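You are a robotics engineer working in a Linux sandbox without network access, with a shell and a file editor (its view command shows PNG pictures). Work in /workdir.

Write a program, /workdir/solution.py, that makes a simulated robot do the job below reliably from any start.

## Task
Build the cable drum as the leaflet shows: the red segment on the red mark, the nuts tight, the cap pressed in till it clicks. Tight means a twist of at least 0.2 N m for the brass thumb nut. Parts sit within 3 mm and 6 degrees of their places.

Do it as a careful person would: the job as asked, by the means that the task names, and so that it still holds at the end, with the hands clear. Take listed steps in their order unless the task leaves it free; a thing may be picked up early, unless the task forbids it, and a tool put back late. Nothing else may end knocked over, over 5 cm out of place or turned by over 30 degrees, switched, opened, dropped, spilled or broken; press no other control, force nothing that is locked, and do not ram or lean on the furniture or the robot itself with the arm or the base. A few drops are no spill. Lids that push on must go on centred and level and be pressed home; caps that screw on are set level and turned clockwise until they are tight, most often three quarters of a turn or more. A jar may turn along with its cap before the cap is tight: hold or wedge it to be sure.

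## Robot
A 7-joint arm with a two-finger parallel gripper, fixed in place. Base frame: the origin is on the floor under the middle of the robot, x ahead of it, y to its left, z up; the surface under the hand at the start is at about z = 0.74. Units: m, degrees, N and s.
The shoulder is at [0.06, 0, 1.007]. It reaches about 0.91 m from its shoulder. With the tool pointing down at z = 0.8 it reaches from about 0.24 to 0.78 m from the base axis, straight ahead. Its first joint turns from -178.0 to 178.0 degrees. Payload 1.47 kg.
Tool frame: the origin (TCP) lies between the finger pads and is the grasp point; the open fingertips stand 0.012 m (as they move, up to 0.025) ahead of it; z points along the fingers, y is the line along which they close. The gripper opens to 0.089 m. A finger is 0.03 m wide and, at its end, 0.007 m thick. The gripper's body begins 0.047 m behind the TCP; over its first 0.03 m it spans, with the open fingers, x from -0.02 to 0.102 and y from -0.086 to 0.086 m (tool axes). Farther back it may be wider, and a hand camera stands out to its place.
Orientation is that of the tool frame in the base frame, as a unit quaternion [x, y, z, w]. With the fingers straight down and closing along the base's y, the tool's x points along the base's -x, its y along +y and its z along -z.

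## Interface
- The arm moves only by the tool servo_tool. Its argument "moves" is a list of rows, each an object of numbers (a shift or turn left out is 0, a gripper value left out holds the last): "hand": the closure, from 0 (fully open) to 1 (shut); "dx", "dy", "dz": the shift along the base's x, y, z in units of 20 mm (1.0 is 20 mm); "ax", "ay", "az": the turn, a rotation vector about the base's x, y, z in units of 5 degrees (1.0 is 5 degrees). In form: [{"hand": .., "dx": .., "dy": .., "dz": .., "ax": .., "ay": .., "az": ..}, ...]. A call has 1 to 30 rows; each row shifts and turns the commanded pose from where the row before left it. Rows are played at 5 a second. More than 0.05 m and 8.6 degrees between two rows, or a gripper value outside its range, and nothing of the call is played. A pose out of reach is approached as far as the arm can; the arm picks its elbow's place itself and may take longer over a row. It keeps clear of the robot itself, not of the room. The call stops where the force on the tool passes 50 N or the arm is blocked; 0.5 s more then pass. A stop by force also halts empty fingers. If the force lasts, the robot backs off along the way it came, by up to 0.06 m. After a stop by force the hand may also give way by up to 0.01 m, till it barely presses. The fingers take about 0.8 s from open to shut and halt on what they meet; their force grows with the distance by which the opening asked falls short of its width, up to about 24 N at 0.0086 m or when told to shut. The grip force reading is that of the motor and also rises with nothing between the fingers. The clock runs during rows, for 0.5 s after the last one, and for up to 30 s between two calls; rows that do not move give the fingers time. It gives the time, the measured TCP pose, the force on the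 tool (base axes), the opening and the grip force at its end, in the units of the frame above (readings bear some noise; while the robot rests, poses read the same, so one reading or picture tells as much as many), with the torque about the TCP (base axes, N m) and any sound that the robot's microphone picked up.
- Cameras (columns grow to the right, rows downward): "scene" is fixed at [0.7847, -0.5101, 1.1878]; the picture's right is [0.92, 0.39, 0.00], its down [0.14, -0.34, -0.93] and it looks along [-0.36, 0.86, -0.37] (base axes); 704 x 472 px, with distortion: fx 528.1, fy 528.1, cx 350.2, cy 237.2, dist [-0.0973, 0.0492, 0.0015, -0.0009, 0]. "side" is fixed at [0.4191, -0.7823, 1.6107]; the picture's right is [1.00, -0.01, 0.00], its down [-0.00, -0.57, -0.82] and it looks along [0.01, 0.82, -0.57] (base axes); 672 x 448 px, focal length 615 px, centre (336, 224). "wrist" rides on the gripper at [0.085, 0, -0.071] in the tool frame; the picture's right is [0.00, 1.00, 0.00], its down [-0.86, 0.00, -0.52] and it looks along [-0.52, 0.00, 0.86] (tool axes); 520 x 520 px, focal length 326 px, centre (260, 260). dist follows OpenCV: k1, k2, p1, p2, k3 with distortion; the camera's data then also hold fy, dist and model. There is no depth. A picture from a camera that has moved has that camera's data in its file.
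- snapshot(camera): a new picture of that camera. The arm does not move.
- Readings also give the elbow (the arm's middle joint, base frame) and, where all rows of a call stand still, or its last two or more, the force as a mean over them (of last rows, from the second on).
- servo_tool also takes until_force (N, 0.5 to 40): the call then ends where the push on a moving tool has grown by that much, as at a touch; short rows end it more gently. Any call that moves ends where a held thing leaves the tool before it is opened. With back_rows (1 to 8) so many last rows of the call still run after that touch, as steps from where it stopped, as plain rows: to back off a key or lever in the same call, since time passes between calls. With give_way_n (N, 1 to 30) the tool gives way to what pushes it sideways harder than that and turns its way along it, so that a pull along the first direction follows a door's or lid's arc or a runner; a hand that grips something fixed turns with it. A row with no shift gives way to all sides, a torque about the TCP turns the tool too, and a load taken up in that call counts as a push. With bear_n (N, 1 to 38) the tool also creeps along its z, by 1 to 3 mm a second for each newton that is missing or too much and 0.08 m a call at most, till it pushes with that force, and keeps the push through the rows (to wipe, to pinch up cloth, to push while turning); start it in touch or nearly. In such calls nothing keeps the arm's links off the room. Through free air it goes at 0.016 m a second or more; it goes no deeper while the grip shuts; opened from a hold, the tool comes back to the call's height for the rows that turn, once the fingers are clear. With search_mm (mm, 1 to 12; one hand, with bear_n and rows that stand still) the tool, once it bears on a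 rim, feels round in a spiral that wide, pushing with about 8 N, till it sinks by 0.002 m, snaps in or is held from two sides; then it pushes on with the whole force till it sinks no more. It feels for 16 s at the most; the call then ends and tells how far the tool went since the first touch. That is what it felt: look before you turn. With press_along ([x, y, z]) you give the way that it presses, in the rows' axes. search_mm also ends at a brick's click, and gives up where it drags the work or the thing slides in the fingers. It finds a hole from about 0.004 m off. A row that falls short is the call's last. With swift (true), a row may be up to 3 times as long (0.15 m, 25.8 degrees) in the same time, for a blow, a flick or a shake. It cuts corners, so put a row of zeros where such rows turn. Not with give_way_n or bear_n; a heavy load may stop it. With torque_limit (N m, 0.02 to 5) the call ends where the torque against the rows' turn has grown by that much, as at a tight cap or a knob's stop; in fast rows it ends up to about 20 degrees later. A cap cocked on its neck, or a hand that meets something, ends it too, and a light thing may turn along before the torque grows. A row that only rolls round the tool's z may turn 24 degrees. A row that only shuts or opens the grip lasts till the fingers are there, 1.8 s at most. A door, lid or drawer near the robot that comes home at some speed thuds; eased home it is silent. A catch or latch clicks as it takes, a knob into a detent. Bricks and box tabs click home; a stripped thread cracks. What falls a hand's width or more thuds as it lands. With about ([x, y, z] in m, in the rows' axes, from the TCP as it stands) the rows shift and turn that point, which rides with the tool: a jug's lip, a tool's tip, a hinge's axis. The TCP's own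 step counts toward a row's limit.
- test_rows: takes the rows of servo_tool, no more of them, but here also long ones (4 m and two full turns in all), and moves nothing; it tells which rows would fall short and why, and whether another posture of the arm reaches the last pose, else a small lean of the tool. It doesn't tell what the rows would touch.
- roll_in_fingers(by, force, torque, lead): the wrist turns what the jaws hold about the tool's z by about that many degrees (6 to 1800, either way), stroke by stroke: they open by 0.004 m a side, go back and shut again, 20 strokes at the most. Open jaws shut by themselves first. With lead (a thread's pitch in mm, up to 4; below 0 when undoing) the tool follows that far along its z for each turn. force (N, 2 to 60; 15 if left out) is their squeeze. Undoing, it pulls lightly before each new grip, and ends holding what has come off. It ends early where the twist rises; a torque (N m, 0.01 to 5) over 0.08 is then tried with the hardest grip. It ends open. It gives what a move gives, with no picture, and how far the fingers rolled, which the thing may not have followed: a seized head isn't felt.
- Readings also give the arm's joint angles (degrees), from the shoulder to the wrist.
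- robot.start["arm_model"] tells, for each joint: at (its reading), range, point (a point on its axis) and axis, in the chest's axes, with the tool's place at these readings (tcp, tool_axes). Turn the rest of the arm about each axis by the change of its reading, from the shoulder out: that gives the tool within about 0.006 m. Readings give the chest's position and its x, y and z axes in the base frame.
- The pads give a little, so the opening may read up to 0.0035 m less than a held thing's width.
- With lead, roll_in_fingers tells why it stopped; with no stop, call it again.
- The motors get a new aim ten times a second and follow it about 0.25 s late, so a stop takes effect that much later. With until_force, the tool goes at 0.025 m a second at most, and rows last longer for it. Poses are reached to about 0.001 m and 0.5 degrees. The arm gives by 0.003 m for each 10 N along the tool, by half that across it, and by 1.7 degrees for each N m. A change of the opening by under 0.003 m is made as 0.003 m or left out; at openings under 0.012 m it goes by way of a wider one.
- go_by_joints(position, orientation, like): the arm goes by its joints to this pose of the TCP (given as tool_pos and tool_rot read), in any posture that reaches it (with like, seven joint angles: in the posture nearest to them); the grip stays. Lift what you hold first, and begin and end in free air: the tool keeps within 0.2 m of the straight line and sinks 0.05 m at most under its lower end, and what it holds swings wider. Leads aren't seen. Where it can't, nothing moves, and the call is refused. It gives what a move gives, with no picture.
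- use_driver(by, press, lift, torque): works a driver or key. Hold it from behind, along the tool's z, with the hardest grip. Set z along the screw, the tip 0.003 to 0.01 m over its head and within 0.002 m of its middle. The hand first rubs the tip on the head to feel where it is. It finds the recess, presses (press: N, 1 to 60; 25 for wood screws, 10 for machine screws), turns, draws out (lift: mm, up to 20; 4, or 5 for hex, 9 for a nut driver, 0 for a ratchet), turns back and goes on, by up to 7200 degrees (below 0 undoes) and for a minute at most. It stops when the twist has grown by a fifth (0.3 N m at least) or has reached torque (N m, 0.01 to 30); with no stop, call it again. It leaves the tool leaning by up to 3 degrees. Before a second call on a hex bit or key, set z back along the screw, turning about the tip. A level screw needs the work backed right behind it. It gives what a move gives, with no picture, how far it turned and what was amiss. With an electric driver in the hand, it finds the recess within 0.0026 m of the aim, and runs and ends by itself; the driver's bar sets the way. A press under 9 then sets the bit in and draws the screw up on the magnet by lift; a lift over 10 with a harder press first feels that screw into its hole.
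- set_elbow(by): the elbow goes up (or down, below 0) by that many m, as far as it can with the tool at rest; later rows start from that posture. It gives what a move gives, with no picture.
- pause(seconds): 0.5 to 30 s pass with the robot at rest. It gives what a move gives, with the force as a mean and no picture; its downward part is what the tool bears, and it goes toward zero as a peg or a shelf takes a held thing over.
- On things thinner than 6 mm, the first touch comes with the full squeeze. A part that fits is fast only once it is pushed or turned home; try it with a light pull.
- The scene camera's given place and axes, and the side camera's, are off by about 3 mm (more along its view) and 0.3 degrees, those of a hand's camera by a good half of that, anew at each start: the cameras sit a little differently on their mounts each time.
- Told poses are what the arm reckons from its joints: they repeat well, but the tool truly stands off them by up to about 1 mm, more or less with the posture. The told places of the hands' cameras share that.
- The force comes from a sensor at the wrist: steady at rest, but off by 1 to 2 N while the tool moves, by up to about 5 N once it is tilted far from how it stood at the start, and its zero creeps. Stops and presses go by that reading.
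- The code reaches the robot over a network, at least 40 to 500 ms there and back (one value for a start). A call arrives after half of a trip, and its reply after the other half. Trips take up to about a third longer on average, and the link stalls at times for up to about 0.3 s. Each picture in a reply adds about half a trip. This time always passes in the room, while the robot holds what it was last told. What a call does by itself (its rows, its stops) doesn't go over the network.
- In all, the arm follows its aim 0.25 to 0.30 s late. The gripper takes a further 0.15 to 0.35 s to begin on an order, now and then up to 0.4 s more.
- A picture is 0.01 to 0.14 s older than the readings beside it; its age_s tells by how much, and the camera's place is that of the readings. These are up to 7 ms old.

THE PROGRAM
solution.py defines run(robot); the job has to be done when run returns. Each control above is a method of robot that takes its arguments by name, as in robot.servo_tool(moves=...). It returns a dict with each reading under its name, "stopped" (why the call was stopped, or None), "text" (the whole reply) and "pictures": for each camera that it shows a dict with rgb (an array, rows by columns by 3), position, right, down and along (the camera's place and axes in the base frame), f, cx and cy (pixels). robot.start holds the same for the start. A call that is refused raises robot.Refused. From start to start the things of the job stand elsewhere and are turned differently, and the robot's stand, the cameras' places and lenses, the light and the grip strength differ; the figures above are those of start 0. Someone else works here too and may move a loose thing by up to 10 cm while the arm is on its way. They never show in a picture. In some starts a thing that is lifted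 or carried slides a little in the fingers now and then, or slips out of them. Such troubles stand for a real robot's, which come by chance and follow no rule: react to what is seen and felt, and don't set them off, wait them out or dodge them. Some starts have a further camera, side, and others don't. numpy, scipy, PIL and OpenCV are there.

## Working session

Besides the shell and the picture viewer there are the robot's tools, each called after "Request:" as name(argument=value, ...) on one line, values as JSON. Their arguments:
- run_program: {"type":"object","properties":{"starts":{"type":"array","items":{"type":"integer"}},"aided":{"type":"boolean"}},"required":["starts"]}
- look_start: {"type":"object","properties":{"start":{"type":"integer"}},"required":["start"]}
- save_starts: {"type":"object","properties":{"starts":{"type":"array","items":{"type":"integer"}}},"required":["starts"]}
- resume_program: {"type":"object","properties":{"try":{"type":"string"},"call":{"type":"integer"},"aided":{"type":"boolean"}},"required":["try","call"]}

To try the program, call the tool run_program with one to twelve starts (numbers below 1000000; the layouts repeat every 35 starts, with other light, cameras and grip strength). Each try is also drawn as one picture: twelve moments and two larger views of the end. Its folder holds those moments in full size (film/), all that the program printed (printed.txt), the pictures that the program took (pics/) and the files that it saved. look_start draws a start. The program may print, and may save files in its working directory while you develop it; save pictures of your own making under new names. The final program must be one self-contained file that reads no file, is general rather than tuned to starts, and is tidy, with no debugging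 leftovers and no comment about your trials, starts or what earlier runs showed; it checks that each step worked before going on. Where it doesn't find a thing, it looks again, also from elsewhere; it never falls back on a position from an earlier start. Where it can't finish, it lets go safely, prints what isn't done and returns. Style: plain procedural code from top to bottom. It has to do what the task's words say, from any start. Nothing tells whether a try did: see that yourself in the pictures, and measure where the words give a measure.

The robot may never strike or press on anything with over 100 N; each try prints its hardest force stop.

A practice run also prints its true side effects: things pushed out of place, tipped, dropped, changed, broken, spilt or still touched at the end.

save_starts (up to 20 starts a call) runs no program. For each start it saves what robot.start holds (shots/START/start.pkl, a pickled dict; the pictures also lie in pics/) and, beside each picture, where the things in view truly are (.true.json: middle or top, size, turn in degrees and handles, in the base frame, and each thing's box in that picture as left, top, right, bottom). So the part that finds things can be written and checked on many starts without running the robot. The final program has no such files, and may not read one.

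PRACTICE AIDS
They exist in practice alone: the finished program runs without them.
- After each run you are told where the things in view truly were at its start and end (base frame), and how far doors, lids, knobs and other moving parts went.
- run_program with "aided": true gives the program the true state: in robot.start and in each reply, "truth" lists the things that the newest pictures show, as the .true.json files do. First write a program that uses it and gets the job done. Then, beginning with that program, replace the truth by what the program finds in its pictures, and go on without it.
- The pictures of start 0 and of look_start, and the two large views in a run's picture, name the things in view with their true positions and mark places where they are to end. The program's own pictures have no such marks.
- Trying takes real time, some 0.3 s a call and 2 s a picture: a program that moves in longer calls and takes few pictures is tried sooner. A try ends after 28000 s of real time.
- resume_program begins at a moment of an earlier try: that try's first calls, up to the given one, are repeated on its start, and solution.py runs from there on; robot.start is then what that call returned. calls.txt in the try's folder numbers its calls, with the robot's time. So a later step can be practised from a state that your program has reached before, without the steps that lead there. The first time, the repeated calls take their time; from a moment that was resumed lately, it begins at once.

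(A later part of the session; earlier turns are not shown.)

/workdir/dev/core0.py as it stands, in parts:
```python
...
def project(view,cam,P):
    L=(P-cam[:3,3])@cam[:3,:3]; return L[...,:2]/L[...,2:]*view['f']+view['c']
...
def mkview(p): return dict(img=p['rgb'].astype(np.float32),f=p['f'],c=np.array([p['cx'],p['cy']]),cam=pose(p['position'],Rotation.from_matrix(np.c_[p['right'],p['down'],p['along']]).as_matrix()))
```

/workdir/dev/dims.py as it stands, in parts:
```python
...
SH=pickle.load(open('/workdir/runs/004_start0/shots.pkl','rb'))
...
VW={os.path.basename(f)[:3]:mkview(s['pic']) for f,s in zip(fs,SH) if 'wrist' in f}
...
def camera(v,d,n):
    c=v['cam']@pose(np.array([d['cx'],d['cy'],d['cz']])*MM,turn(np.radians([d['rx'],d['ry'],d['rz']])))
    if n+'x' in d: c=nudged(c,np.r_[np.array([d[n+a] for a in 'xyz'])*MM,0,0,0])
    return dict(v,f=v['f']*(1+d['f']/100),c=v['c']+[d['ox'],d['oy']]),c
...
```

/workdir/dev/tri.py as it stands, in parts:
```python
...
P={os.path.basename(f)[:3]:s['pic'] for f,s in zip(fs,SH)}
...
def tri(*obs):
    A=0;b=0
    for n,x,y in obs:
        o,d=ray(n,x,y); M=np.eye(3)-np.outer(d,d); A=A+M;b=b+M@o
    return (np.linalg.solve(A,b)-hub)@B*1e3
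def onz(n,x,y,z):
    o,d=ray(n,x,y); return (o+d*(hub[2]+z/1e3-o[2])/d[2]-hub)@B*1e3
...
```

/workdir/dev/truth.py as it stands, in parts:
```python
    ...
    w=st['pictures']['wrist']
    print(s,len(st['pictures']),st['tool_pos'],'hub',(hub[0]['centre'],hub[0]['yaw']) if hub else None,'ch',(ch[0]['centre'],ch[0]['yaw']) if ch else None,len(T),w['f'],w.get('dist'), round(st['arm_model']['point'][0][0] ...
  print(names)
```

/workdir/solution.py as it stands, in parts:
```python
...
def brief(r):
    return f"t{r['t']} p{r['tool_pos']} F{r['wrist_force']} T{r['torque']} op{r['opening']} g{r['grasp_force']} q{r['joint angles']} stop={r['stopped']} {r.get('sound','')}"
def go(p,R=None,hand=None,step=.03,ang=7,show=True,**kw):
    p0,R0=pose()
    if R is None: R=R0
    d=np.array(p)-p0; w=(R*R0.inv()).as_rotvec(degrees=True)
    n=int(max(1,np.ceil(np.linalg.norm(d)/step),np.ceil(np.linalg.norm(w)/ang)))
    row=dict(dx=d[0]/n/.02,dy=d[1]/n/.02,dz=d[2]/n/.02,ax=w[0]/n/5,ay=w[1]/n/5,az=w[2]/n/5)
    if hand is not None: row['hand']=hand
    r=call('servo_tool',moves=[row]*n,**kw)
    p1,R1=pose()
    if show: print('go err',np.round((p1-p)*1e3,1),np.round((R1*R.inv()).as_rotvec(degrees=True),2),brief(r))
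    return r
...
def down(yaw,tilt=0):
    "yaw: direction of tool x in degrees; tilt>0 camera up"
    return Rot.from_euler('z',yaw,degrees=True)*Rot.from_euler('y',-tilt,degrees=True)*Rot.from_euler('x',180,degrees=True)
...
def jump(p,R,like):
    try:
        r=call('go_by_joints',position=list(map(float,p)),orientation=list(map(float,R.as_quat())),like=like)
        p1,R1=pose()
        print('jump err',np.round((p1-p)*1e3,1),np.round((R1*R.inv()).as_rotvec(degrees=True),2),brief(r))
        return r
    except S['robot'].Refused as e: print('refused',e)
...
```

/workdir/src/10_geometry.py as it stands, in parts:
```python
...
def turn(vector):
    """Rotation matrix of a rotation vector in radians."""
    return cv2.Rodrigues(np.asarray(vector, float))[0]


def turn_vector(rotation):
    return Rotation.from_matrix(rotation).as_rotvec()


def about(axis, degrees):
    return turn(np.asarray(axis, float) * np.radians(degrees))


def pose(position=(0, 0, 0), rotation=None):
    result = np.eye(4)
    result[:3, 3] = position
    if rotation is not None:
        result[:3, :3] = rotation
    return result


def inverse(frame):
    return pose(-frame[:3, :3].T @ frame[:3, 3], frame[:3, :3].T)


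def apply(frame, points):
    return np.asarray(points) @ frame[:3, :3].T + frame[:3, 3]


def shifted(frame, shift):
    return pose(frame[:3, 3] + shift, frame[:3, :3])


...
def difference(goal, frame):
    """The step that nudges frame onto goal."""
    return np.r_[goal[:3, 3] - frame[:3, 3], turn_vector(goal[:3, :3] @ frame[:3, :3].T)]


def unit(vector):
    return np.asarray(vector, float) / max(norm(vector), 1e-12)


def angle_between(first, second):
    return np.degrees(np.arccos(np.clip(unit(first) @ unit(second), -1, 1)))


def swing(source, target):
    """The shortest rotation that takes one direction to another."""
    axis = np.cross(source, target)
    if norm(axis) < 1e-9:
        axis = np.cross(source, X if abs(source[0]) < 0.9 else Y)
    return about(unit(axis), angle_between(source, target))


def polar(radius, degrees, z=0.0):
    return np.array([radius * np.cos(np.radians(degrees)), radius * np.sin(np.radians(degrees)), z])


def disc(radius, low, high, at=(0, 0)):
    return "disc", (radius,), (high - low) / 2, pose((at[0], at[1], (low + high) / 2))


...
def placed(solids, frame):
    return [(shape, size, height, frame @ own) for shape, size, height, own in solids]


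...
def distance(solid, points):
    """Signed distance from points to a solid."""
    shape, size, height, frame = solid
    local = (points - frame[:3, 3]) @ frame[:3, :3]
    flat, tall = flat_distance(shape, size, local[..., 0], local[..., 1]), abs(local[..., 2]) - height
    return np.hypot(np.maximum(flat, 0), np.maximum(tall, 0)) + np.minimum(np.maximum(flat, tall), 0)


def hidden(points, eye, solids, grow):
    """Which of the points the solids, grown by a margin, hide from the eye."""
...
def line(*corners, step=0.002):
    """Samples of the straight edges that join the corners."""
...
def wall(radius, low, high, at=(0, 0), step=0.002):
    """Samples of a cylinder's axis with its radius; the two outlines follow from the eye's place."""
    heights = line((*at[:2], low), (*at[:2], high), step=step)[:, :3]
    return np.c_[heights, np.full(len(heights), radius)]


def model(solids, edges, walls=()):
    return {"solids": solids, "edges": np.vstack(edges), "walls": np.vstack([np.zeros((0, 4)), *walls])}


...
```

View /workdir/view/a.png

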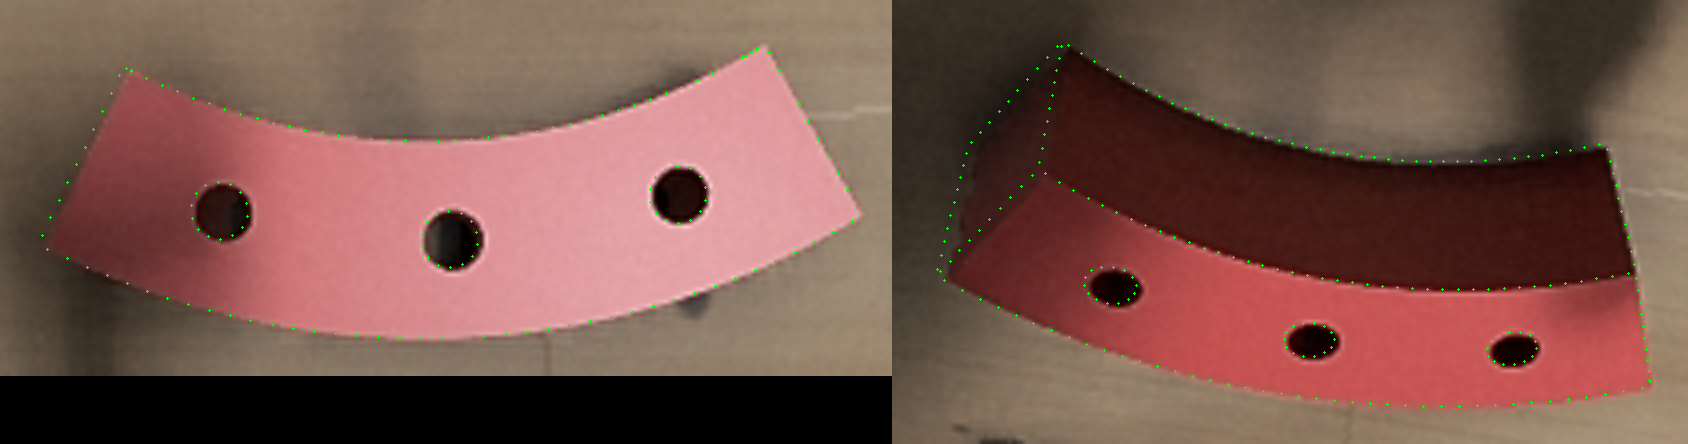

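View /workdir/view/b.png

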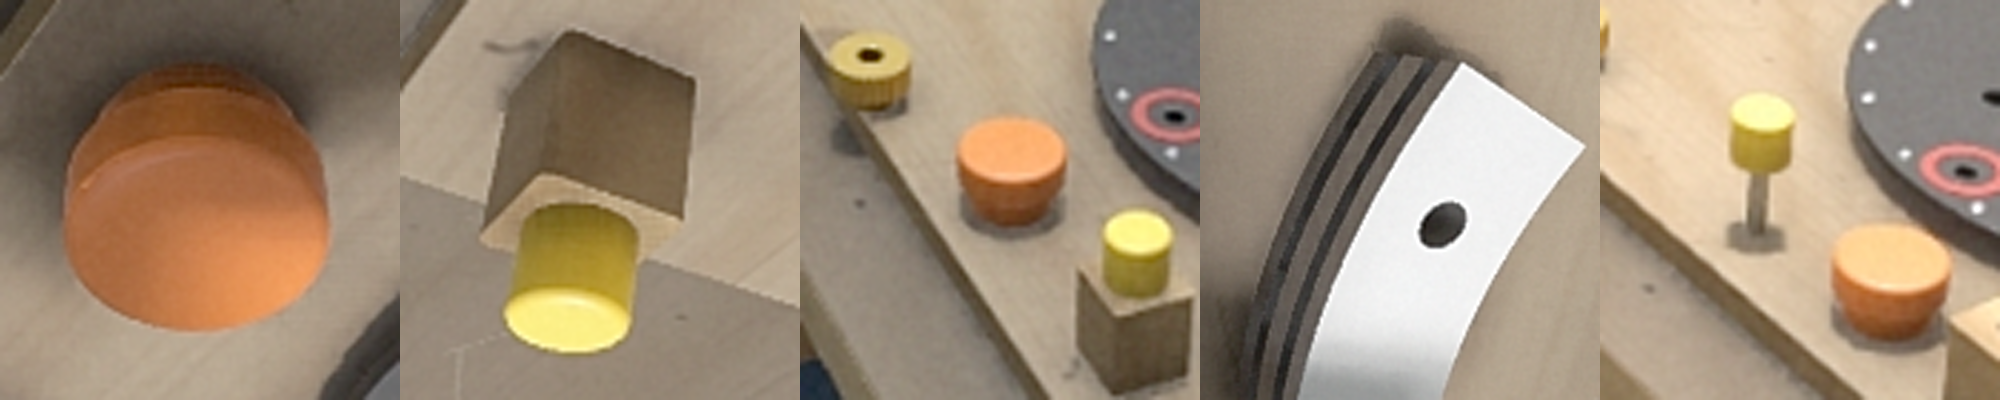

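```bash
cd /workdir; cat > dev/fing.py <<'E'
__name__='x'; exec(open('/workdir/dev/dims.py').read())
D=pickle.load(open('/workdir/dev/D3.pkl','rb'))
S={os.path.basename(f)[:3]:s for f,s in zip(fs,SH)}
def hand(w):
    tip=np.sqrt(.055**2-(w/2-.009)**2)-.0299; out=[]
    for s in (-1,1):
        y=lambda a,b:(s*(w/2+a),s*(w/2+b))
        out+=[box((-.016,.016),y(0,.0045),(tip-.039,tip)),box((-.015,.015),y(0,.007),(tip-.02,tip)),box((-.015,.015),y(0,.010),(tip-.04,tip-.02)),box((-.015,.015),y(.003,.019),(tip-.055,tip-.038))]
    out+=[box((-.0375,.0375),(-.06,.06),(-.15,-.047))]
    return out
def drawbox(im,k,proj,b,col=(0,255,0)):
    _,(hx,hy),hz,T=b; C=np.array(list(itertools.product((-1,1),repeat=3)))
    q=(proj(apply(T,C*[hx,hy,hz]))+.5)*k-.5
    for i in range(8):
        for j in range(i):
            if abs(C[i]-C[j]).sum()==2: cv2.line(im,tuple(np.clip(q[i],-3000,3000).astype(int)),tuple(np.clip(q[j],-3000,3000).astype(int)),col,1)
ims=[]
for n in ('031','021'):
    r=S[n]['r']; T=pose(r['tool_pos'],Rotation.from_quat(r['tool_rot']).as_matrix()); v,c=camera(VW[n],{k:x for k,x in D.items() if k[0]!='0'},n)
    print(inverse(T)@c)
    im=cv2.resize((255*(v['img'][...,::-1]/255)**.45).astype(np.uint8),None,fx=2,fy=2,interpolation=cv2.INTER_CUBIC)
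    for b in hand(r['opening'])[:4]: drawbox(im,2,lambda P:project(v,c,apply(T,P)),b)
    ims.append(im[540:])
r=S['089']['r']; p=S['089']['pic']; T=pose(r['tool_pos'],Rotation.from_quat(r['tool_rot']).as_matrix())
rgb=cv2.undistort(p['rgb'],np.array([[p['f'],0,p['cx']],[0,p['f'],p['cy']],[0,0,1]]),p['dist']); v=mkview(dict(p,rgb=rgb))
im=cv2.resize((255*(v['img'][...,::-1]/255)**.45).astype(np.uint8),None,fx=4,fy=4,interpolation=cv2.INTER_CUBIC)
for b in hand(r['opening']): drawbox(im,4,lambda P:project(v,v['cam'],apply(T,P)),b)
print(apply(inverse(T),v['cam'][:3,3]))
Ti=inverse(T)
def onx(px,x):
    d=v['cam'][:3,:3]@np.r_[(np.array(px)-v['c'])/v['f'],1]; o=apply(Ti,v['cam'][:3,3]); d=Ti[:3,:3]@d; return (o+d*(x-o[0])/d[0])*1e3
for px in [(180,92),(402,92),(188,50),(394,54),(258,133),(336,132),(200,82),(384,82),(267,0),(333,58),(270,208),(333,206),(254,176)]: print(px,onx(px,.015),onx(px,.1))
cv2.imwrite('view/a.png',np.hstack([np.vstack(ims),im[:1000,660:1700]]))
E
python3 dev/fing.py
```

```text
[[-0.004 -0.857 -0.515  0.085]
 [ 1.    -0.001 -0.005 -0.001]
 [ 0.003 -0.515  0.857 -0.072]
 [ 0.     0.     0.     1.   ]]
[[-0.002 -0.857 -0.515  0.085]
 [ 1.     0.    -0.004 -0.001]
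 [ 0.003 -0.515  0.857 -0.072]
 [ 0.     0.     0.     1.   ]]
[ 0.316  0.01  -0.077]
(180, 92) [ 15.     65.883 -43.697] [100.     50.055 -53.034]
(402, 92) [ 15.    -55.457 -41.864] [100.    -36.992 -51.719]
(188, 50) [ 15.     59.306 -64.911] [100.     45.337 -68.253]
(394, 54) [ 15.    -50.275 -62.138] [100.    -33.275 -66.263]
(258, 133) [ 15.     26.041 -20.776] [100.     21.473 -36.59 ]
(336, 132) [ 15.    -17.89  -20.289] [100.    -10.043 -36.241]
(200, 82) [ 15.     54.877 -48.725] [100.     42.16  -56.641]
(384, 82) [ 15.    -45.052 -47.426] [100.    -29.528 -55.709]
(267, 0) [ 15.     16.979 -88.92 ] [100.     14.972 -85.476]
(333, 58) [ 15.    -16.724 -60.331] [100.     -9.206 -64.967]
(270, 208) [15.    21.937 23.743] [100.     18.529  -4.653]
(333, 206) [ 15.    -15.562  24.044] [100.     -8.372  -4.437]
(254, 176) [15.    29.95   3.927] [100.     24.277 -18.869]
```

View /workdir/view/a.png

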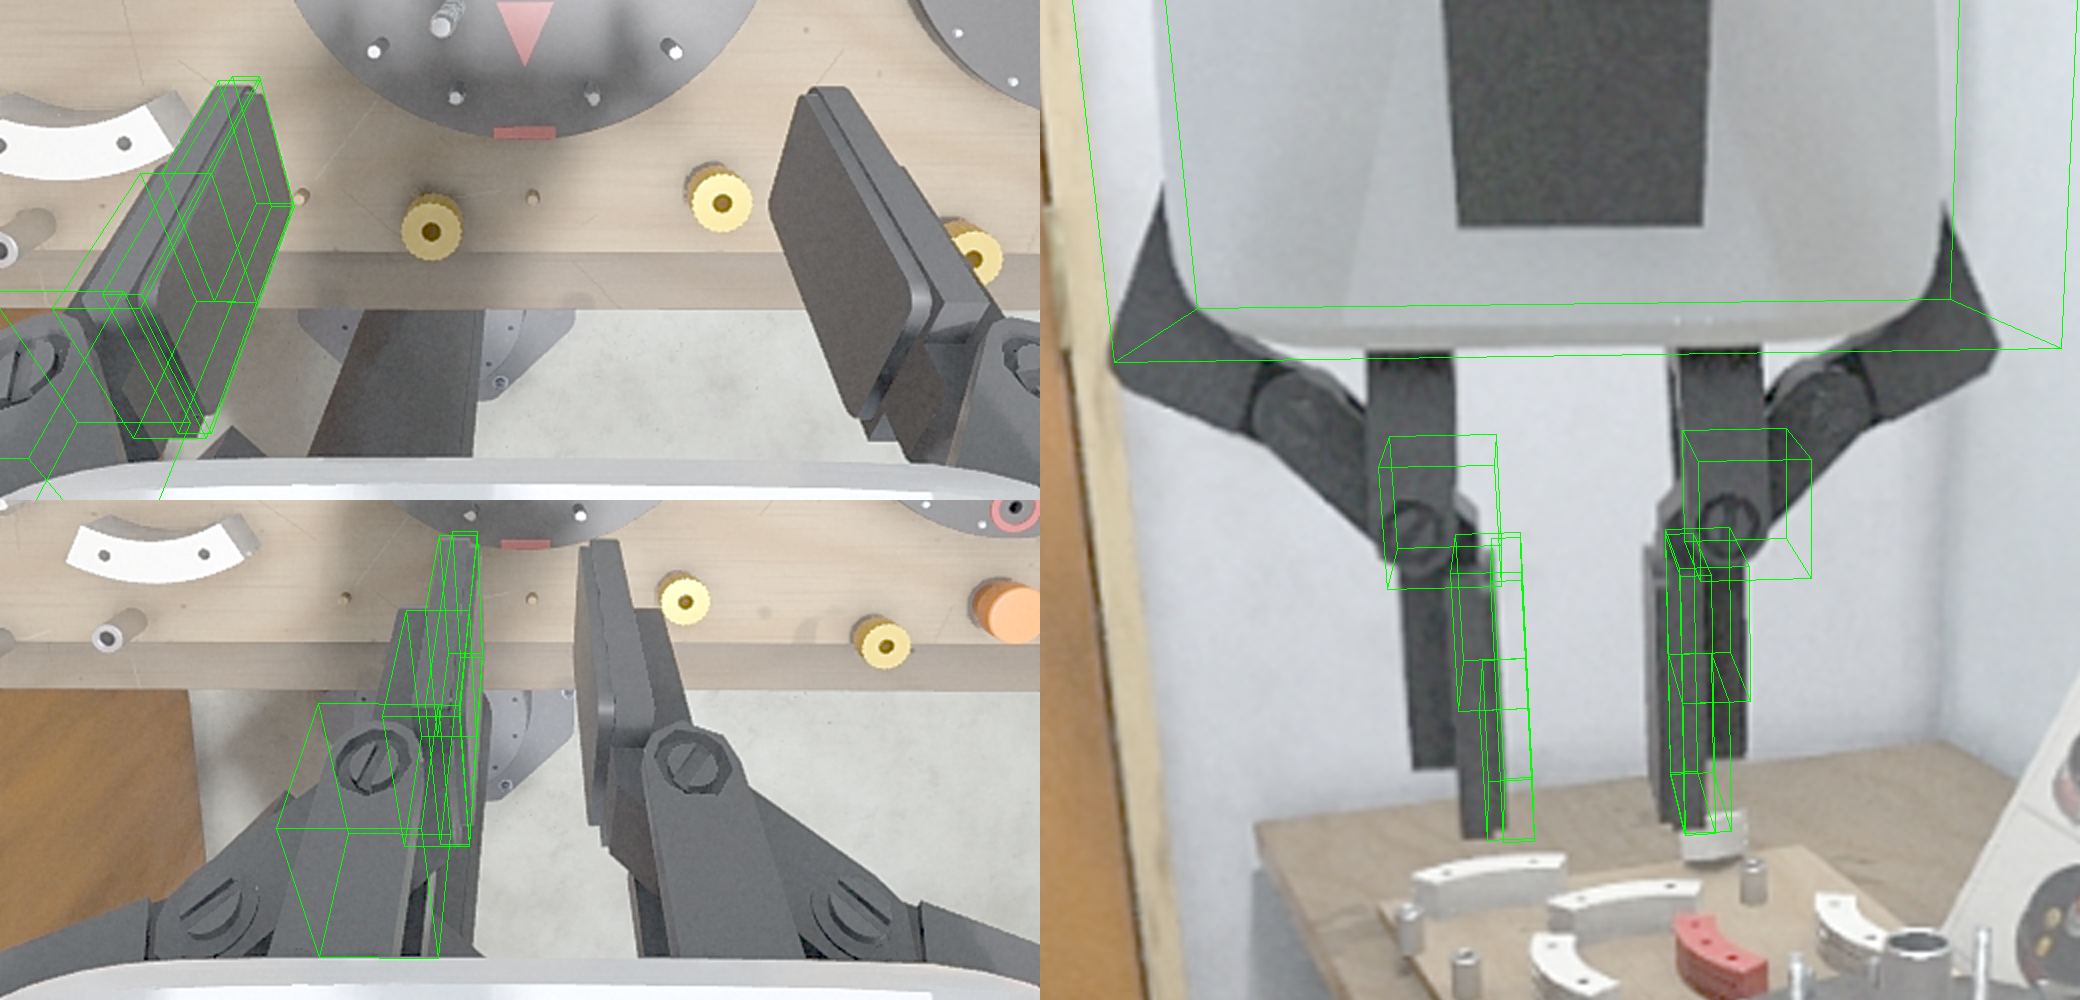

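```bash
cd /workdir
cat > dev/tri2.py <<'E'
exec(open('/workdir/dev/tri.py').read().split("print('tube'")[0])
S3=pickle.load(open('/workdir/runs/003_start0/shots.pkl','rb'))
for f,s in zip(sorted(glob.glob('/workdir/runs/003_start0/pics/*wrist.png'))[1:],S3): P['a'+os.path.basename(f)[:3]]=s[2]
st=pickle.load(open('/workdir/shots/0/start.pkl','rb'))['pictures']; P['sc']=st['scene']; P['sd']=st['side']
def und(x,y):
    p=P['sc'];K=np.array([[p['f'],0,p['cx']],[0,p['f'],p['cy']],[0,0,1]]); return cv2.undistortPoints(np.array([[[x,y]]],float),K,p['dist'],P=K).ravel()
print('TR',tri(('sc',*und(602,160)),('sd',528,131),('a005',519-665/1.3,519-156/1.3)))
print('TL',tri(('sc',*und(452,117)),('sd',379,94),('a005',519-6/1.3,519-151/1.3)))
print('BR',tri(('sc',*und(511,325)),('a005',519-649/1.3,519-612/1.3)))
for n,q in [('table far left back',(393,185)),('table front left',(219,207)),('back',(704,382)),('back',(590,308)),('stand',(553,283)),('stand',(592,309))]: print(n,onz('sc',*und(*q),-13))
for n,q in [('stand',(200,304)),('stand',(181,448)),('stand',(41,281))]: print(n,onz('sd',*q,-13)@B.T/1e3+hub)
for q in [(198,279),(38,374),(104,262)]: print(onz('sc',*und(*q),-13)@B.T/1e3+hub)
print('block top',tri(('064',429,174),('069',172,301)), tri(('064',433,236),('069',222,304)))
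print('peg',tri(('031',266,369),('041',28,259)),tri(('033',57,232),('038',56,57)))
E
python3 dev/tri2.py
```

```text
TR [196.3 263.7 262.5]
TL [-208.5  253.   254.4]
BR [208.5 117.3  -5.5]
table far left back [-605.1  315.1  -13. ]
table front left [-592.6 -210.6  -13. ]
back [428.2 286.2 -13. ]
back [205.8 295.6 -13. ]
stand [104.3 302.9 -13. ]
stand [209.9 296.2 -13. ]
stand [0.1 0.2 0.7]
stand [ 0.2 -0.2  0.7]
stand [-0.2  0.3  0.7]
[0.2 0.2 0.7]
[ 0.1 -0.1  0.7]
[-0.1  0.2  0.7]
block top [ 327.3 -138.8   28.8] [ 309.5 -141.2   43. ]
peg [  3.5 -66.2 167.3] [-61.9 -74.2 124.3]
```

```bash
cd /workdir
cat > src/20_kit.py <<'E'


# ---------------------------------------------------------------- the kit
# The kit frame lies on the drum's axis at the top of the parts board; its -y points at the red mark.

TABLE_TOP = -0.013
HUB_TOP, PIN_TOP, STUD_TOP, TUBE_TOP = 0.035, 0.049, 0.081, 0.0895
RIM_RADIUS, STUD_RADIUS = 0.083, 0.054
RIM_TOP = HUB_TOP + 0.024
CHEEK_TOP = RIM_TOP + 0.005
RED_SLOT, WHITE_SLOTS, STUD_ANGLES = 270, (90, 30, 150, 330, 210), (120, 0, 240)
STUDS = [polar(STUD_RADIUS, angle) for angle in STUD_ANGLES]
PINS = [polar(RIM_RADIUS, slot + side) for slot in (RED_SLOT, *WHITE_SLOTS) for side in (-18, 18)]
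ANCHOR = polar(RIM_RADIUS, RED_SLOT)

HUB = model(
    [disc(0.1, 0, HUB_TOP), disc(0.0159, HUB_TOP, TUBE_TOP)]
    + [disc(0.003, HUB_TOP, PIN_TOP, at) for at in PINS] + [disc(0.004, HUB_TOP, STUD_TOP, at) for at in STUDS],
    [rim(0.0998, HUB_TOP, step=0.004), rim(0.0159, TUBE_TOP), rim(0.01355, TUBE_TOP),
     line((0, -0.0706, HUB_TOP), (0.0112, -0.045, HUB_TOP), (-0.0112, -0.045, HUB_TOP), (0, -0.0706, HUB_TOP)),
     line(*[(x, y, HUB_TOP) for x, y in ((-0.0122, -0.099), (-0.0122, -0.0948), (0.0122, -0.0948), (0.0122, -0.099))])]
    + [rim(0.0021, PIN_TOP, at) for at in PINS] + [rim(0.0031, STUD_TOP, at) for at in STUDS],
    [wall(0.0159, HUB_TOP, TUBE_TOP - 0.002, step=0.003)]
    + [wall(0.003, HUB_TOP + 0.002, PIN_TOP - 0.003, at) for at in PINS]
    + [wall(0.004, HUB_TOP + 0.002, STUD_TOP - 0.003, at) for at in STUDS])

BOARD = box((-0.38, 0.38), (-0.165, 0.105), (TABLE_TOP - 0.02, 0))
TABLE = box((-0.6, 0.75), (-0.2, 0.3), (TABLE_TOP - 0.04, TABLE_TOP))
PEGS = [disc(0.003, 0, 0.008, (x, -0.138)) for x in (-0.1, -0.048, 0.004, 0.065, 0.125, 0.185)]
PIN_BLOCK = box((0.322, 0.348), (-0.151, -0.125), (0, 0.028))
LEAFLET = box((-0.215, 0.215), (0, 0.03), (0, 0.312), pose((0, 0.117, TABLE_TOP), about(X, -27.6)))
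WALLS = [box((-1, 1), (0.3, 0.5), (-1, 2)), box((-0.8, -0.6), (-1, 1), (-1, 2))]
FURNITURE = [BOARD, TABLE, PIN_BLOCK, LEAFLET, *PEGS, *WALLS]
ROBOT_FOOT = [box((-0.2, 0.2), (-0.2, 0.2), (0, 0.745)), disc(0.085, 0.7, 1.06, (0.06, 0))]


def segment_model(holes):
    """A rim segment about the middle of its bolt circle, bulging toward +y."""
    centre = np.array([0, -RIM_RADIUS, 0])
    radii, half_angle, faces = (0.072, 0.094), 29.4, (-0.012, 0.012)
    ends = (90 - half_angle, 90 + half_angle)
    edges = [rim(radius, z, centre, ends, 0.003) for radius in radii for z in faces]
    for end in ends:
        corners = [centre + polar(radii[r], end, faces[z]) for r, z in ((0, 0), (0, 1), (1, 1), (1, 0), (0, 0))]
        edges.append(line(*corners, step=0.003))
    edges += [rim(0.0033, z, centre + polar(RIM_RADIUS, 90 + hole)) for hole in holes for z in faces]
    return model([arc(*radii, half_angle, 0.012, centre)], edges)


def round_model(*steps, bore=0.0):
    """A turned part from steps of (radius, low, high), with a bore through it."""
    edges = [rim(radius, z, step=0.0015) for radius, low, high in steps for z in (low, high)]
    if bore:
        edges += [rim(bore, z, step=0.0015) for z in (steps[0][1], steps[-1][2])]
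    return model([disc(*step) for step in steps], edges, [wall(*step, step=0.0015) for step in steps])


MODELS = {
    "red": segment_model((-18, 0, 18)),
    "white": segment_model((-18, 18)),
    "sleeve": round_model((0.008, -0.012, 0.012), bore=0.0045),
    "nut": round_model((0.013, -0.008, 0.008), bore=0.004),
    "pin": round_model((0.003, -0.033, -0.008), (0.009, -0.008, 0.008)),
    "cap": round_model((0.013, -0.015, -0.005), (0.016, -0.005, 0.005)),
    "cheek": model(
        [disc(0.1, -0.005, 0), disc(0.0228, 0, 0.015)],
        [rim(0.0997, 0, step=0.004), rim(0.0228, 0.015), rim(0.0167, 0.015)]
        + [rim(radius, 0, ANCHOR) for radius in (0.0037, 0.00935, 0.01295)] + [rim(0.0048, 0, at) for at in STUDS],
        [wall(0.0228, 0, 0.015)]),
}


# ---------------------------------------------------------------- the hand

OPEN = 0.0887


def fingertip(opening):
    """How far the fingertips stand ahead of the TCP."""
    return np.sqrt(0.055 ** 2 - (opening / 2 - 0.009) ** 2) - 0.0299


def finger_solids(opening):
    """Pad plate, rib, knuckle and link of both fingers in the tool frame."""
    tip = fingertip(opening)
    pieces = ((0.015, 0, 0.007, 0, 0.039), (0.006, 0.004, 0.014, 0.0095, 0.04),
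              (0.014, 0.003, 0.019, 0.038, 0.07), (0.01, 0.015, 0.034, 0.048, 0.072), (0.01, 0.03, 0.05, 0.06, 0.085))
    return [box((-x, x), (side * (opening / 2 + inner), side * (opening / 2 + outer)), (tip - back, tip - front))
            for x, inner, outer, front, back in pieces for side in (-1, 1)]


HAND_BODY = [box((-0.024, 0.026), (-0.052, 0.052), (-0.08, -0.047)), box((-0.04, 0.04), (-0.052, 0.052), (-0.15, -0.08)),
             box((-0.066, -0.04), (-0.025, 0.025), (-0.135, -0.078)), box((0.07, 0.106), (-0.016, 0.016), (-0.1, -0.058))]


def skin(solid, step):
    """Points spread over the surface of a solid."""
    shape, size, height, frame = solid
    if shape == "box":
        axes = [np.linspace(-half, half, int(2 * half / step) + 2) for half in (*size, height)]
        grid = np.stack(np.meshgrid(*axes), -1).reshape(-1, 3)
        return apply(frame, grid[np.isclose(abs(grid), (*size, height)).any(1)])
    radii, span = (size[:2], 90 + np.degrees(size[2]) * np.array([-1, 1])) if shape == "arc" else (size, (0, 360))
    levels = np.linspace(-height, height, int(2 * height / step) + 2)
    return apply(frame, np.vstack([rim(radius, z, span=span, step=step)[:, :3] for radius in radii for z in levels]))


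def hand_spheres(opening, load=()):
    """The hand and what it carries as points, each with the room it wants around it."""
    fingers = finger_solids(opening)
    groups = ((fingers[:4], 0.005, 0.0008), (fingers[4:], 0.009, 0.002), (HAND_BODY, 0.018, 0.006), (load, 0.006, 0.001))
    return np.vstack([np.c_[points, np.full(len(points), room)]
                      for solids, step, room in groups for points in (skin(solid, step) for solid in solids)])
E
cat > src/30_arm.py <<'E'


# ---------------------------------------------------------------- the arm

def arm_sizes(start):
    """The shoulder's place and the (forward, up) extent of upper arm, forearm and wrist with all joints at zero."""
    told, undo, points = start["arm_model"], np.eye(4), []
    for point, axis, reading in zip(told["point"], told["axis"], told["at"]):
        points.append(apply(undo, point))
        undo = undo @ pose(point, about(unit(axis), -reading)) @ pose(-np.array(point))
    links = np.diff([points[0], points[3], points[5], apply(undo, told["tcp"])], axis=0)[:, ::2]
    return {"shoulder": points[0] + start["chest position"], "links": links}


def solve_arm(job, tools):
    """Elbow-up joint angles for tool poses, the reach left to spare, and spheres around wrist and forearm."""
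    upper, fore, hand = job["arm"]["links"]
    long_upper, long_fore = norm(upper), norm(fore)
    position, tool_x, tool_y, tool_z = (np.asarray(tools)[:, None, :3, k] for k in (3, 0, 1, 2))

    def chain(roll):
        offset = tool_x * np.cos(roll)[..., None] - tool_y * np.sin(roll)[..., None]
        wrist = position - hand[1] * tool_z + hand[0] * offset
        x, y, z = np.moveaxis(wrist - job["arm"]["shoulder"], -1, 0)
        span = np.sqrt(x * x + y * y + z * z)
        bend = np.arccos(np.clip((span ** 2 - long_upper ** 2 - long_fore ** 2) / (2 * long_upper * long_fore), -1, 1))
        rise = np.arctan2(np.hypot(x, y), z) - np.arctan2(long_fore * np.sin(bend), long_upper + long_fore * np.cos(bend))
        first, pitch = np.arctan2(y, x), rise + bend - np.arctan2(*fore)
        second = rise - np.arctan2(*upper)
        forearm = np.stack([np.sin(pitch) * np.cos(first), np.sin(pitch) * np.sin(first), np.cos(pitch)], -1)
        side = np.stack([-np.sin(first), np.cos(first), 0 * first], -1)
        hinge = np.cross(offset, tool_z)
        fifth = np.arctan2((np.cross(side, hinge) * forearm).sum(-1), (side * hinge).sum(-1))
        sixth = np.arctan2((np.cross(hinge, forearm) * tool_z).sum(-1), (forearm * tool_z).sum(-1))
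        joints = np.stack([first, second, 0 * first, pitch - second, fifth, sixth, roll + 0 * first], -1)
        return (hinge * forearm).sum(-1), joints, long_upper + long_fore - span, wrist, forearm

    rolls = np.radians(np.arange(-180, 181, 10.0))
    skew, joints = chain(rolls[None])[:2]
    crossing = skew[:, :-1] * skew[:, 1:] <= 0
    best = np.where(crossing, abs(joints[:, :-1, 4]), 9).argmin(1)
    before, after = skew[np.arange(len(best)), best], skew[np.arange(len(best)), best + 1]
    roll = rolls[best] + np.radians(10) * np.clip(before / (before - after + 1e-12), 0, 1)
    _, joints, spare, wrist, forearm = chain(roll[:, None])
    centres = [position - back * tool_z for back in (0.16, 0.2, 0.25)] + [wrist - back * forearm for back in (0, 0.08, 0.16, 0.24)]
    return np.degrees(joints[:, 0]), spare[:, 0], np.concatenate(centres, 1)


def strain(joints, spare):
    """A cost of arm postures that is infinite where the arm cannot work."""
    fourth, fifth, sixth, seventh = joints[:, 3], abs(joints[:, 4]), joints[:, 5], abs(joints[:, 6])
    possible = (spare > 0.005) & (fourth < 168) & (fifth < 120) & (sixth > -60) & (sixth < 128) & (seventh < 155)
    cost = (np.maximum(0.03 - spare, 0) * 60 + np.maximum(seventh - 100, 0) / 40 + np.maximum(fifth - 60, 0) / 60
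            + np.maximum(fourth - 150, 0) / 20 + np.maximum(20 - sixth, 0) / 60)
    return np.where(possible, cost, np.inf)


def obstacles(job, without=None):
    """Every known solid in the base frame but one part."""
    solids = ROBOT_FOOT + placed(FURNITURE + HUB["solids"], job["kit"])
    for part in job["parts"]:
        if part is not without and part is not job["held"]:
            solids += placed(MODELS[part["kind"]]["solids"], part["pose"])
    return solids


def clearance(tools, spheres, arm, solids):
    """For each tool pose, how much more room than it wants the hand and the arm have, up to 1 cm."""
    tools = np.asarray(tools)
    points = np.concatenate([spheres[:, :3] @ tools[:, :3, :3].transpose(0, 2, 1) + tools[:, None, :3, 3], arm], 1)
    radii = np.tile(np.r_[spheres[:, 3], np.full(arm.shape[1], 0.055)], len(tools))
    owner = np.repeat(np.arange(len(tools)), points.shape[1])
    points = points.reshape(-1, 3)
    low, high = (points - radii[:, None] - 0.01).T.copy(), (points + radii[:, None] + 0.01).T.copy()
    result = np.full(len(tools), 0.01)
    for solid in solids:
        shape, size, height, frame = solid
        extent = abs(frame[:3, :3]) @ [size[0], size[1] if shape == "box" else size[0], height]
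        near = np.flatnonzero(low[2] < frame[2, 3] + extent[2])
        for axis in (0, 1):
            near = near[(low[axis, near] < frame[axis, 3] + extent[axis]) & (high[axis, near] > frame[axis, 3] - extent[axis])]
        np.minimum.at(result, owner[near], distance(solid, points[near]) - radii[near])
    return result


def rate_poses(job, tools, spheres, solids):
    """The cost of putting the hand at each of the poses; infinite where it is out of reach or has no room."""
    tools = np.asarray(tools)
    joints, spare, arm = solve_arm(job, tools)
    cost = strain(joints, spare)
    usable = np.flatnonzero(np.isfinite(cost))
    for first in range(0, len(usable), 100):
        batch = usable[first:first + 100]
        room = clearance(tools[batch], spheres, arm[batch], solids)
        cost[batch] += np.where(room < 0, np.inf, np.maximum(0.003 - room, 0) * 300)
    return cost


# ---------------------------------------------------------------- moving

def command(job, name, **arguments):
    """Calls a control of the robot and keeps its readings."""
    reply = getattr(job["robot"], name)(**arguments)
    job["reading"] = reply
    return reply


def tool_pose(job):
    return pose(job["reading"]["tool_pos"], Rotation.from_quat(job["reading"]["tool_rot"]).as_matrix())


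def tool_rotation(heading, tilt):
    """Fingers down with the camera toward the heading; a positive tilt raises the camera."""
    return about(Z, heading) @ about(Y, -tilt) @ about(X, 180)


def roll_between(start, goal):
    """The turn about the tool's z, in degrees, that is left once the tool points the goal's way."""
    left = (swing(start[:3, 2], goal[:3, 2]) @ start[:3, :3]).T @ goal[:3, :3]
    return np.degrees(np.arctan2(left[1, 0], left[0, 0]))


def sweep(start, goal, step, angle_step=6.0, roll=None):
    """Poses along the straight way from start to goal, with a given roll about the tool's z if it matters."""
    roll = roll_between(start, goal) if roll is None else roll
    tilt, shift = turn_vector(swing(start[:3, 2], goal[:3, 2])), goal[:3, 3] - start[:3, 3]
    count = int(max(norm(shift) / step, np.hypot(roll, np.degrees(norm(tilt))) / angle_step)) + 1
    return [pose(start[:3, 3] + share * shift, turn(share * tilt) @ start[:3, :3] @ about(Z, share * roll))
            for share in np.arange(1, count + 1) / count]


def rows_along(start, poses):
    steps = [difference(after, before) for before, after in zip([start, *poses], poses)]
    return [dict(zip(("dx", "dy", "dz", "ax", "ay", "az"), map(float, np.r_[step[:3] / 0.02, np.degrees(step[3:]) / 5])))
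            for step in steps]


def follow(job, poses, rest=1, **options):
    """Plays a list of poses; tells whether the arm got through them unstopped."""
    for first in range(0, len(poses), 26):
        rows = rows_along(tool_pose(job), poses[first:first + 26])
        if command(job, "servo_tool", moves=rows + [{}] * rest, **options)["stopped"]:
            return False
    return True


def glide(job, goal, step=0.02, rest=1, **options):
    return follow(job, sweep(tool_pose(job), goal, step), rest, **options)


def set_hand(job, opening):
    command(job, "servo_tool", moves=[{"hand": float(np.clip(1 - opening / OPEN, 0, 1))}])


def load_solids(job):
    return placed(MODELS[job["held"]["kind"]]["solids"], job["grip"]) if job["held"] else []


def raised(job, tool, height):
    """The pose lifted to at least a height over the board, and drawn in where the arm would be stretched."""
    tool = shifted(tool, Z * max(job["kit"][2, 3] + height - tool[2, 3], 0))
    inward = unit((job["arm"]["shoulder"] - tool[:3, 3]) * [1, 1, 0])
    return shifted(tool, inward * 1.1 * max(0.012 - solve_arm(job, [tool])[1][0], 0)) if height > 0 else tool


def find_route(job, goal):
    """The lowest free way to the goal: up, across, with the wrist turning within its range, and down."""
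    start, solids = tool_pose(job), obstacles(job)
    spheres = hand_spheres(job["reading"]["opening"], load_solids(job))
    joints, _, arm = solve_arm(job, [start, goal])
    wanted_room = min(0.008, clearance([start, goal], spheres, arm, solids).min() - 0.001)
    wrist_turn = joints[1, 6] - job["reading"]["joint angles"][6]
    front = apply(job["kit"], (0, -0.1, 0))
    for detour, height in itertools.product((False, True), (0, 0.07, 0.1, 0.125, 0.15, 0.18, 0.22, 0.27, 0.33)):
        first, last = raised(job, start, height), raised(job, goal, height)
        roll = roll_between(first, last)
        roll += 360 * round((wrist_turn - roll) / 360)
        across = sweep(first, last, 0.025, 7.0, roll)
        if detour:
            bulge = (front - across[len(across) // 2][:3, 3]) * [1, 1, 0]
            across = sweep(first, last, 0.025 / (1 + 3 * norm(bulge) / (norm(last[:3, 3] - first[:3, 3]) + 0.02)), 7.0, roll)
            across = [shifted(step, bulge * np.sin(np.pi * (k + 1) / len(across))) for k, step in enumerate(across)]
        way = sweep(start, first, 0.02) + across + sweep(last, goal, 0.02)
        joints, spare, arm = solve_arm(job, way)
        if spare.min() < 0.002 or joints[:, 3].max() > 172 or joints[:, 5].max() > 135:
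            continue
        room = clearance(way, spheres, arm, solids)
        ends = np.minimum(*(norm(np.array(way)[:, :3, 3] - end[:3, 3], axis=1) for end in (start, goal)))
        if (room >= np.minimum(wanted_room + ends * 0.1, 0.008)).all():
            return way
    return None


def change_posture(job, goal):
    """Goes by joints, well above the bench, to the elbow-up posture over the goal."""
    above = raised(job, goal, 0.3)
    glide(job, raised(job, tool_pose(job), 0.3))
    like = [float(angle) for angle in solve_arm(job, [above])[0][0]]
    try:
        command(job, "go_by_joints", position=above[:3, 3].tolist(), like=like,
                orientation=Rotation.from_matrix(above[:3, :3]).as_quat().tolist())
    except job["robot"].Refused:
        pass


def posture_has_drifted(job):
    now, wanted = np.array(job["reading"]["joint angles"]), solve_arm(job, [tool_pose(job)])[0][0]
    return abs(now[2]) > 70 or abs(now[4] - wanted[4]) > 50 or abs(now[6] - wanted[6]) > 50


def travel(job, goal):
    """Takes the hand to a pose in free air; tells whether it arrived."""
    for attempt in range(3):
        if attempt or (not job["held"] and posture_has_drifted(job)):
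            change_posture(job, goal)
        way = find_route(job, goal)
        if way and follow(job, way):
            error = difference(goal, tool_pose(job))
            if norm(error[:3]) < 0.004 and norm(error[3:]) < 0.03:
                return True
    return False
E
cat > src/40_seeing.py <<'E'


# ---------------------------------------------------------------- pictures

def camera_pose(picture):
    axes = Rotation.from_matrix(np.c_[picture["right"], picture["down"], picture["along"]]).as_matrix()
    return pose(picture["position"], axes)


def take_view(job):
    """A wrist picture with the camera's corrected pose and the hand that stands in it."""
    picture = job["robot"].snapshot(camera="wrist")["pictures"]["wrist"]
    return make_view(job, picture)


def make_view(job, picture):
    tool = tool_pose(job)
    return {"image": picture["rgb"].astype(np.float32), "told": camera_pose(picture), "focal": picture["f"],
            "centre": np.array([picture["cx"], picture["cy"]]) - 0.5, "camera": camera_pose(picture) @ job["mount"],
            "tool": tool, "hand": placed(finger_solids(job["reading"]["opening"]) + HAND_BODY[:1], tool)}


def viewpoint(job, target, away, wish, heading=None, without=None):
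    """A free pose whose camera sees the target from a distance, as nearly as can be from the wished direction."""
    sight = job["camera_on_tool"][:3, :3] @ unit((0, -0.1, 1))
    tools = []
    for rotation, extra in itertools.product(LOOKING, (1, 1.25)):
        tools.append(pose(target - rotation @ (sight * away * extra + job["camera_on_tool"][:3, 3]), rotation))
    tools, now = np.array(tools), tool_pose(job)
    heading = now[:3, 0] if heading is None else heading
    cost = np.array([angle_between(-tool[:3, :3] @ sight, wish) / 12 + angle_between(tool[:3, 0], heading) / 90 for tool in tools])
    cost += np.tile([0, 1], len(LOOKING)) + strain(*solve_arm(job, tools)[:2])
    spheres, solids = hand_spheres(job["reading"]["opening"], load_solids(job)) + [0, 0, 0, 0.008], obstacles(job)
    blockers = obstacles(job, without)
    for index in np.argsort(cost)[:80]:
        eye = (tools[index] @ job["camera_on_tool"])[:3, 3]
        if np.isfinite(cost[index] + rate_poses(job, tools[[index]], spheres, solids)[0]):
            if without is None or not hidden(target[None], eye, blockers, 0)[0]:
                return tools[index]
    return None


LOOKING = [tool_rotation(heading, tilt) for heading in range(0, 360, 15) for tilt in (-10, 0, 12, 25, 38, 50, 60)]


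def look(job, target, away, wish=Z, heading=None, without=None):
    """Goes to look at a point; gives a list of the one view, or an empty list if it cannot be had."""
    goal = viewpoint(job, target, away, wish, heading, without)
    return [take_view(job)] if goal is not None and travel(job, goal) else []
E
cat > dev/x_collect.py <<'E'

import pickle,time
def run(robot):
    st=robot.start
    job=dict(robot=robot,reading=st,arm=arm_sizes(st),parts=[],held=None,mount=np.eye(4))
    job['camera_on_tool']=inverse(tool_pose(job))@camera_pose(st['pictures']['wrist'])
    T=st['truth']; T=T['things'] if isinstance(T,dict) else T
    ch=[t for t in T if t['name']=='top drum cheek'][0]
    B=about(Z,-45); K=job['kit']=pose(np.r_[ch['centre'][:2],.7533]-B@[.255,0,0],B)
    job['parts']=[dict(kind='cheek',pose=K@pose((.255,0,.013)))]
    data=[]
    def shot(tag,target,away,wish=Z,heading=None):
        t0=time.process_time()
        goal=viewpoint(job,target,away,wish,heading)
        if goal is None: print(tag,'NO VIEWPOINT'); return
        ok=travel(job,goal)
        r=robot.snapshot(camera='wrist'); p=r['pictures']['wrist']
        data.append(dict(tag=tag,reading={k:v for k,v in job['reading'].items() if k not in('pictures','truth')},pic=p,truth=r['truth']))
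        e=difference(goal,tool_pose(job))
        if not ok or VERB: print(tag,ok,np.round(e[:3]*1e3,1),job['reading']['t'],job['reading']['joint angles'],solve_arm(job,[goal])[0][0].round(),round(time.process_time()-t0,2))
    VERB=False
    hub=apply(K,(0,0,.04))
    shot('hub',hub,.26,Z,B@Y)
    shot('hub',hub,.2,unit(B@(1,0,1.5)),B@X)
    shot('hub',hub,.2,unit(B@(-1,0,1.5)),-B@X)
    shot('hub',hub,.22,unit(B@(0,-1,1.5)),B@Y)
    for x,y in [(-.2,.06),(-.36,.06),(-.38,-.13),(-.22,-.14),(-.06,-.15),(.1,-.15),(.26,-.13),(.4,-.1)]:
        shot('survey',apply(K,(x,y,0)),.28,Z,B@Y)
    odd=[t for t in T if t['tilt']>20 or (t['name']=='anchor pin' and (t['tilt']>2 or t['centre'][2]<.7755))]
    odd.sort(key=lambda t:t['name']=='spacer sleeve')
    for t in odd[:2]:
        shot('close '+t['name'],np.array(t['centre']),.16)
        shot('close '+t['name'],np.array(t['centre']),.14,unit(B@(1,-.6,1.3)))
    pickle.dump(data,open('data.pkl','wb'))
    print('done',len(data),job['reading']['t'])
E
cat > dev/build.sh <<'E'
#!/bin/bash
# build.sh [extra.py]: concatenates src/*.py (and an experiment whose run() overrides) into solution.py
cd /workdir; cat src/*.py $@ > solution.py; python3 -m py_compile solution.py
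E
chmod +x dev/build.sh; sed -i 's/VERB=False/VERB=True/' dev/x_collect.py; dev/build.sh dev/x_collect.py; cat > dev/t_ik.py <<'E'
import sys,pickle,time; sys.path.insert(0,'/workdir')
from solution import *
np.set_printoptions(precision=3,suppress=True,linewidth=200)
for s in (0,1,2,15,30):
    st=pickle.load(open(f'shots/{s}/start.pkl','rb')); job=dict(reading=st,arm=arm_sizes(st))
    print(st['joint angles'],solve_arm(job,[tool_pose(job)])[:2])
print(job['arm'],len(hand_spheres(.03)))
E
python3 dev/t_ik.py
```

```text
[53.1, -13.9, -17.4, 115.3, -4.2, 78.0, -143.0] (array([[  33.302,  -13.224,    0.   ,  115.376,   -0.002,   77.848, -146.689]]), array([0.198]))
[67.0, -39.8, -39.2, 126.3, -24.0, 86.8, -143.6] (array([[  11.674,  -28.003,    0.   ,  127.524,   -0.116,   80.502, -168.294]]), array([0.25]))
[55.2, 4.7, 0.4, 87.7, 0.0, 87.6, -124.4] (array([[  55.602,    4.669,    0.   ,   87.746,    0.   ,   87.584, -124.401]]), array([0.1]))
[53.4, -34.5, -17.7, 138.6, -10.3, 74.8, -138.5] (array([[  31.207,  -32.635,    0.   ,  138.85 ,   -0.066,   73.688, -148.647]]), array([0.302]))
[64.6, -28.3, -0.2, 134.6, -0.2, 73.6, -115.5] (array([[  64.466,  -28.277,    0.   ,  134.656,   -0.16 ,   73.676, -115.486]]), array([0.282]))
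{'shoulder': array([0.06 , 0.   , 1.007]), 'links': array([[ 0.053,  0.293],
       [-0.077,  0.342],
       [-0.076,  0.247]])} 1184
```

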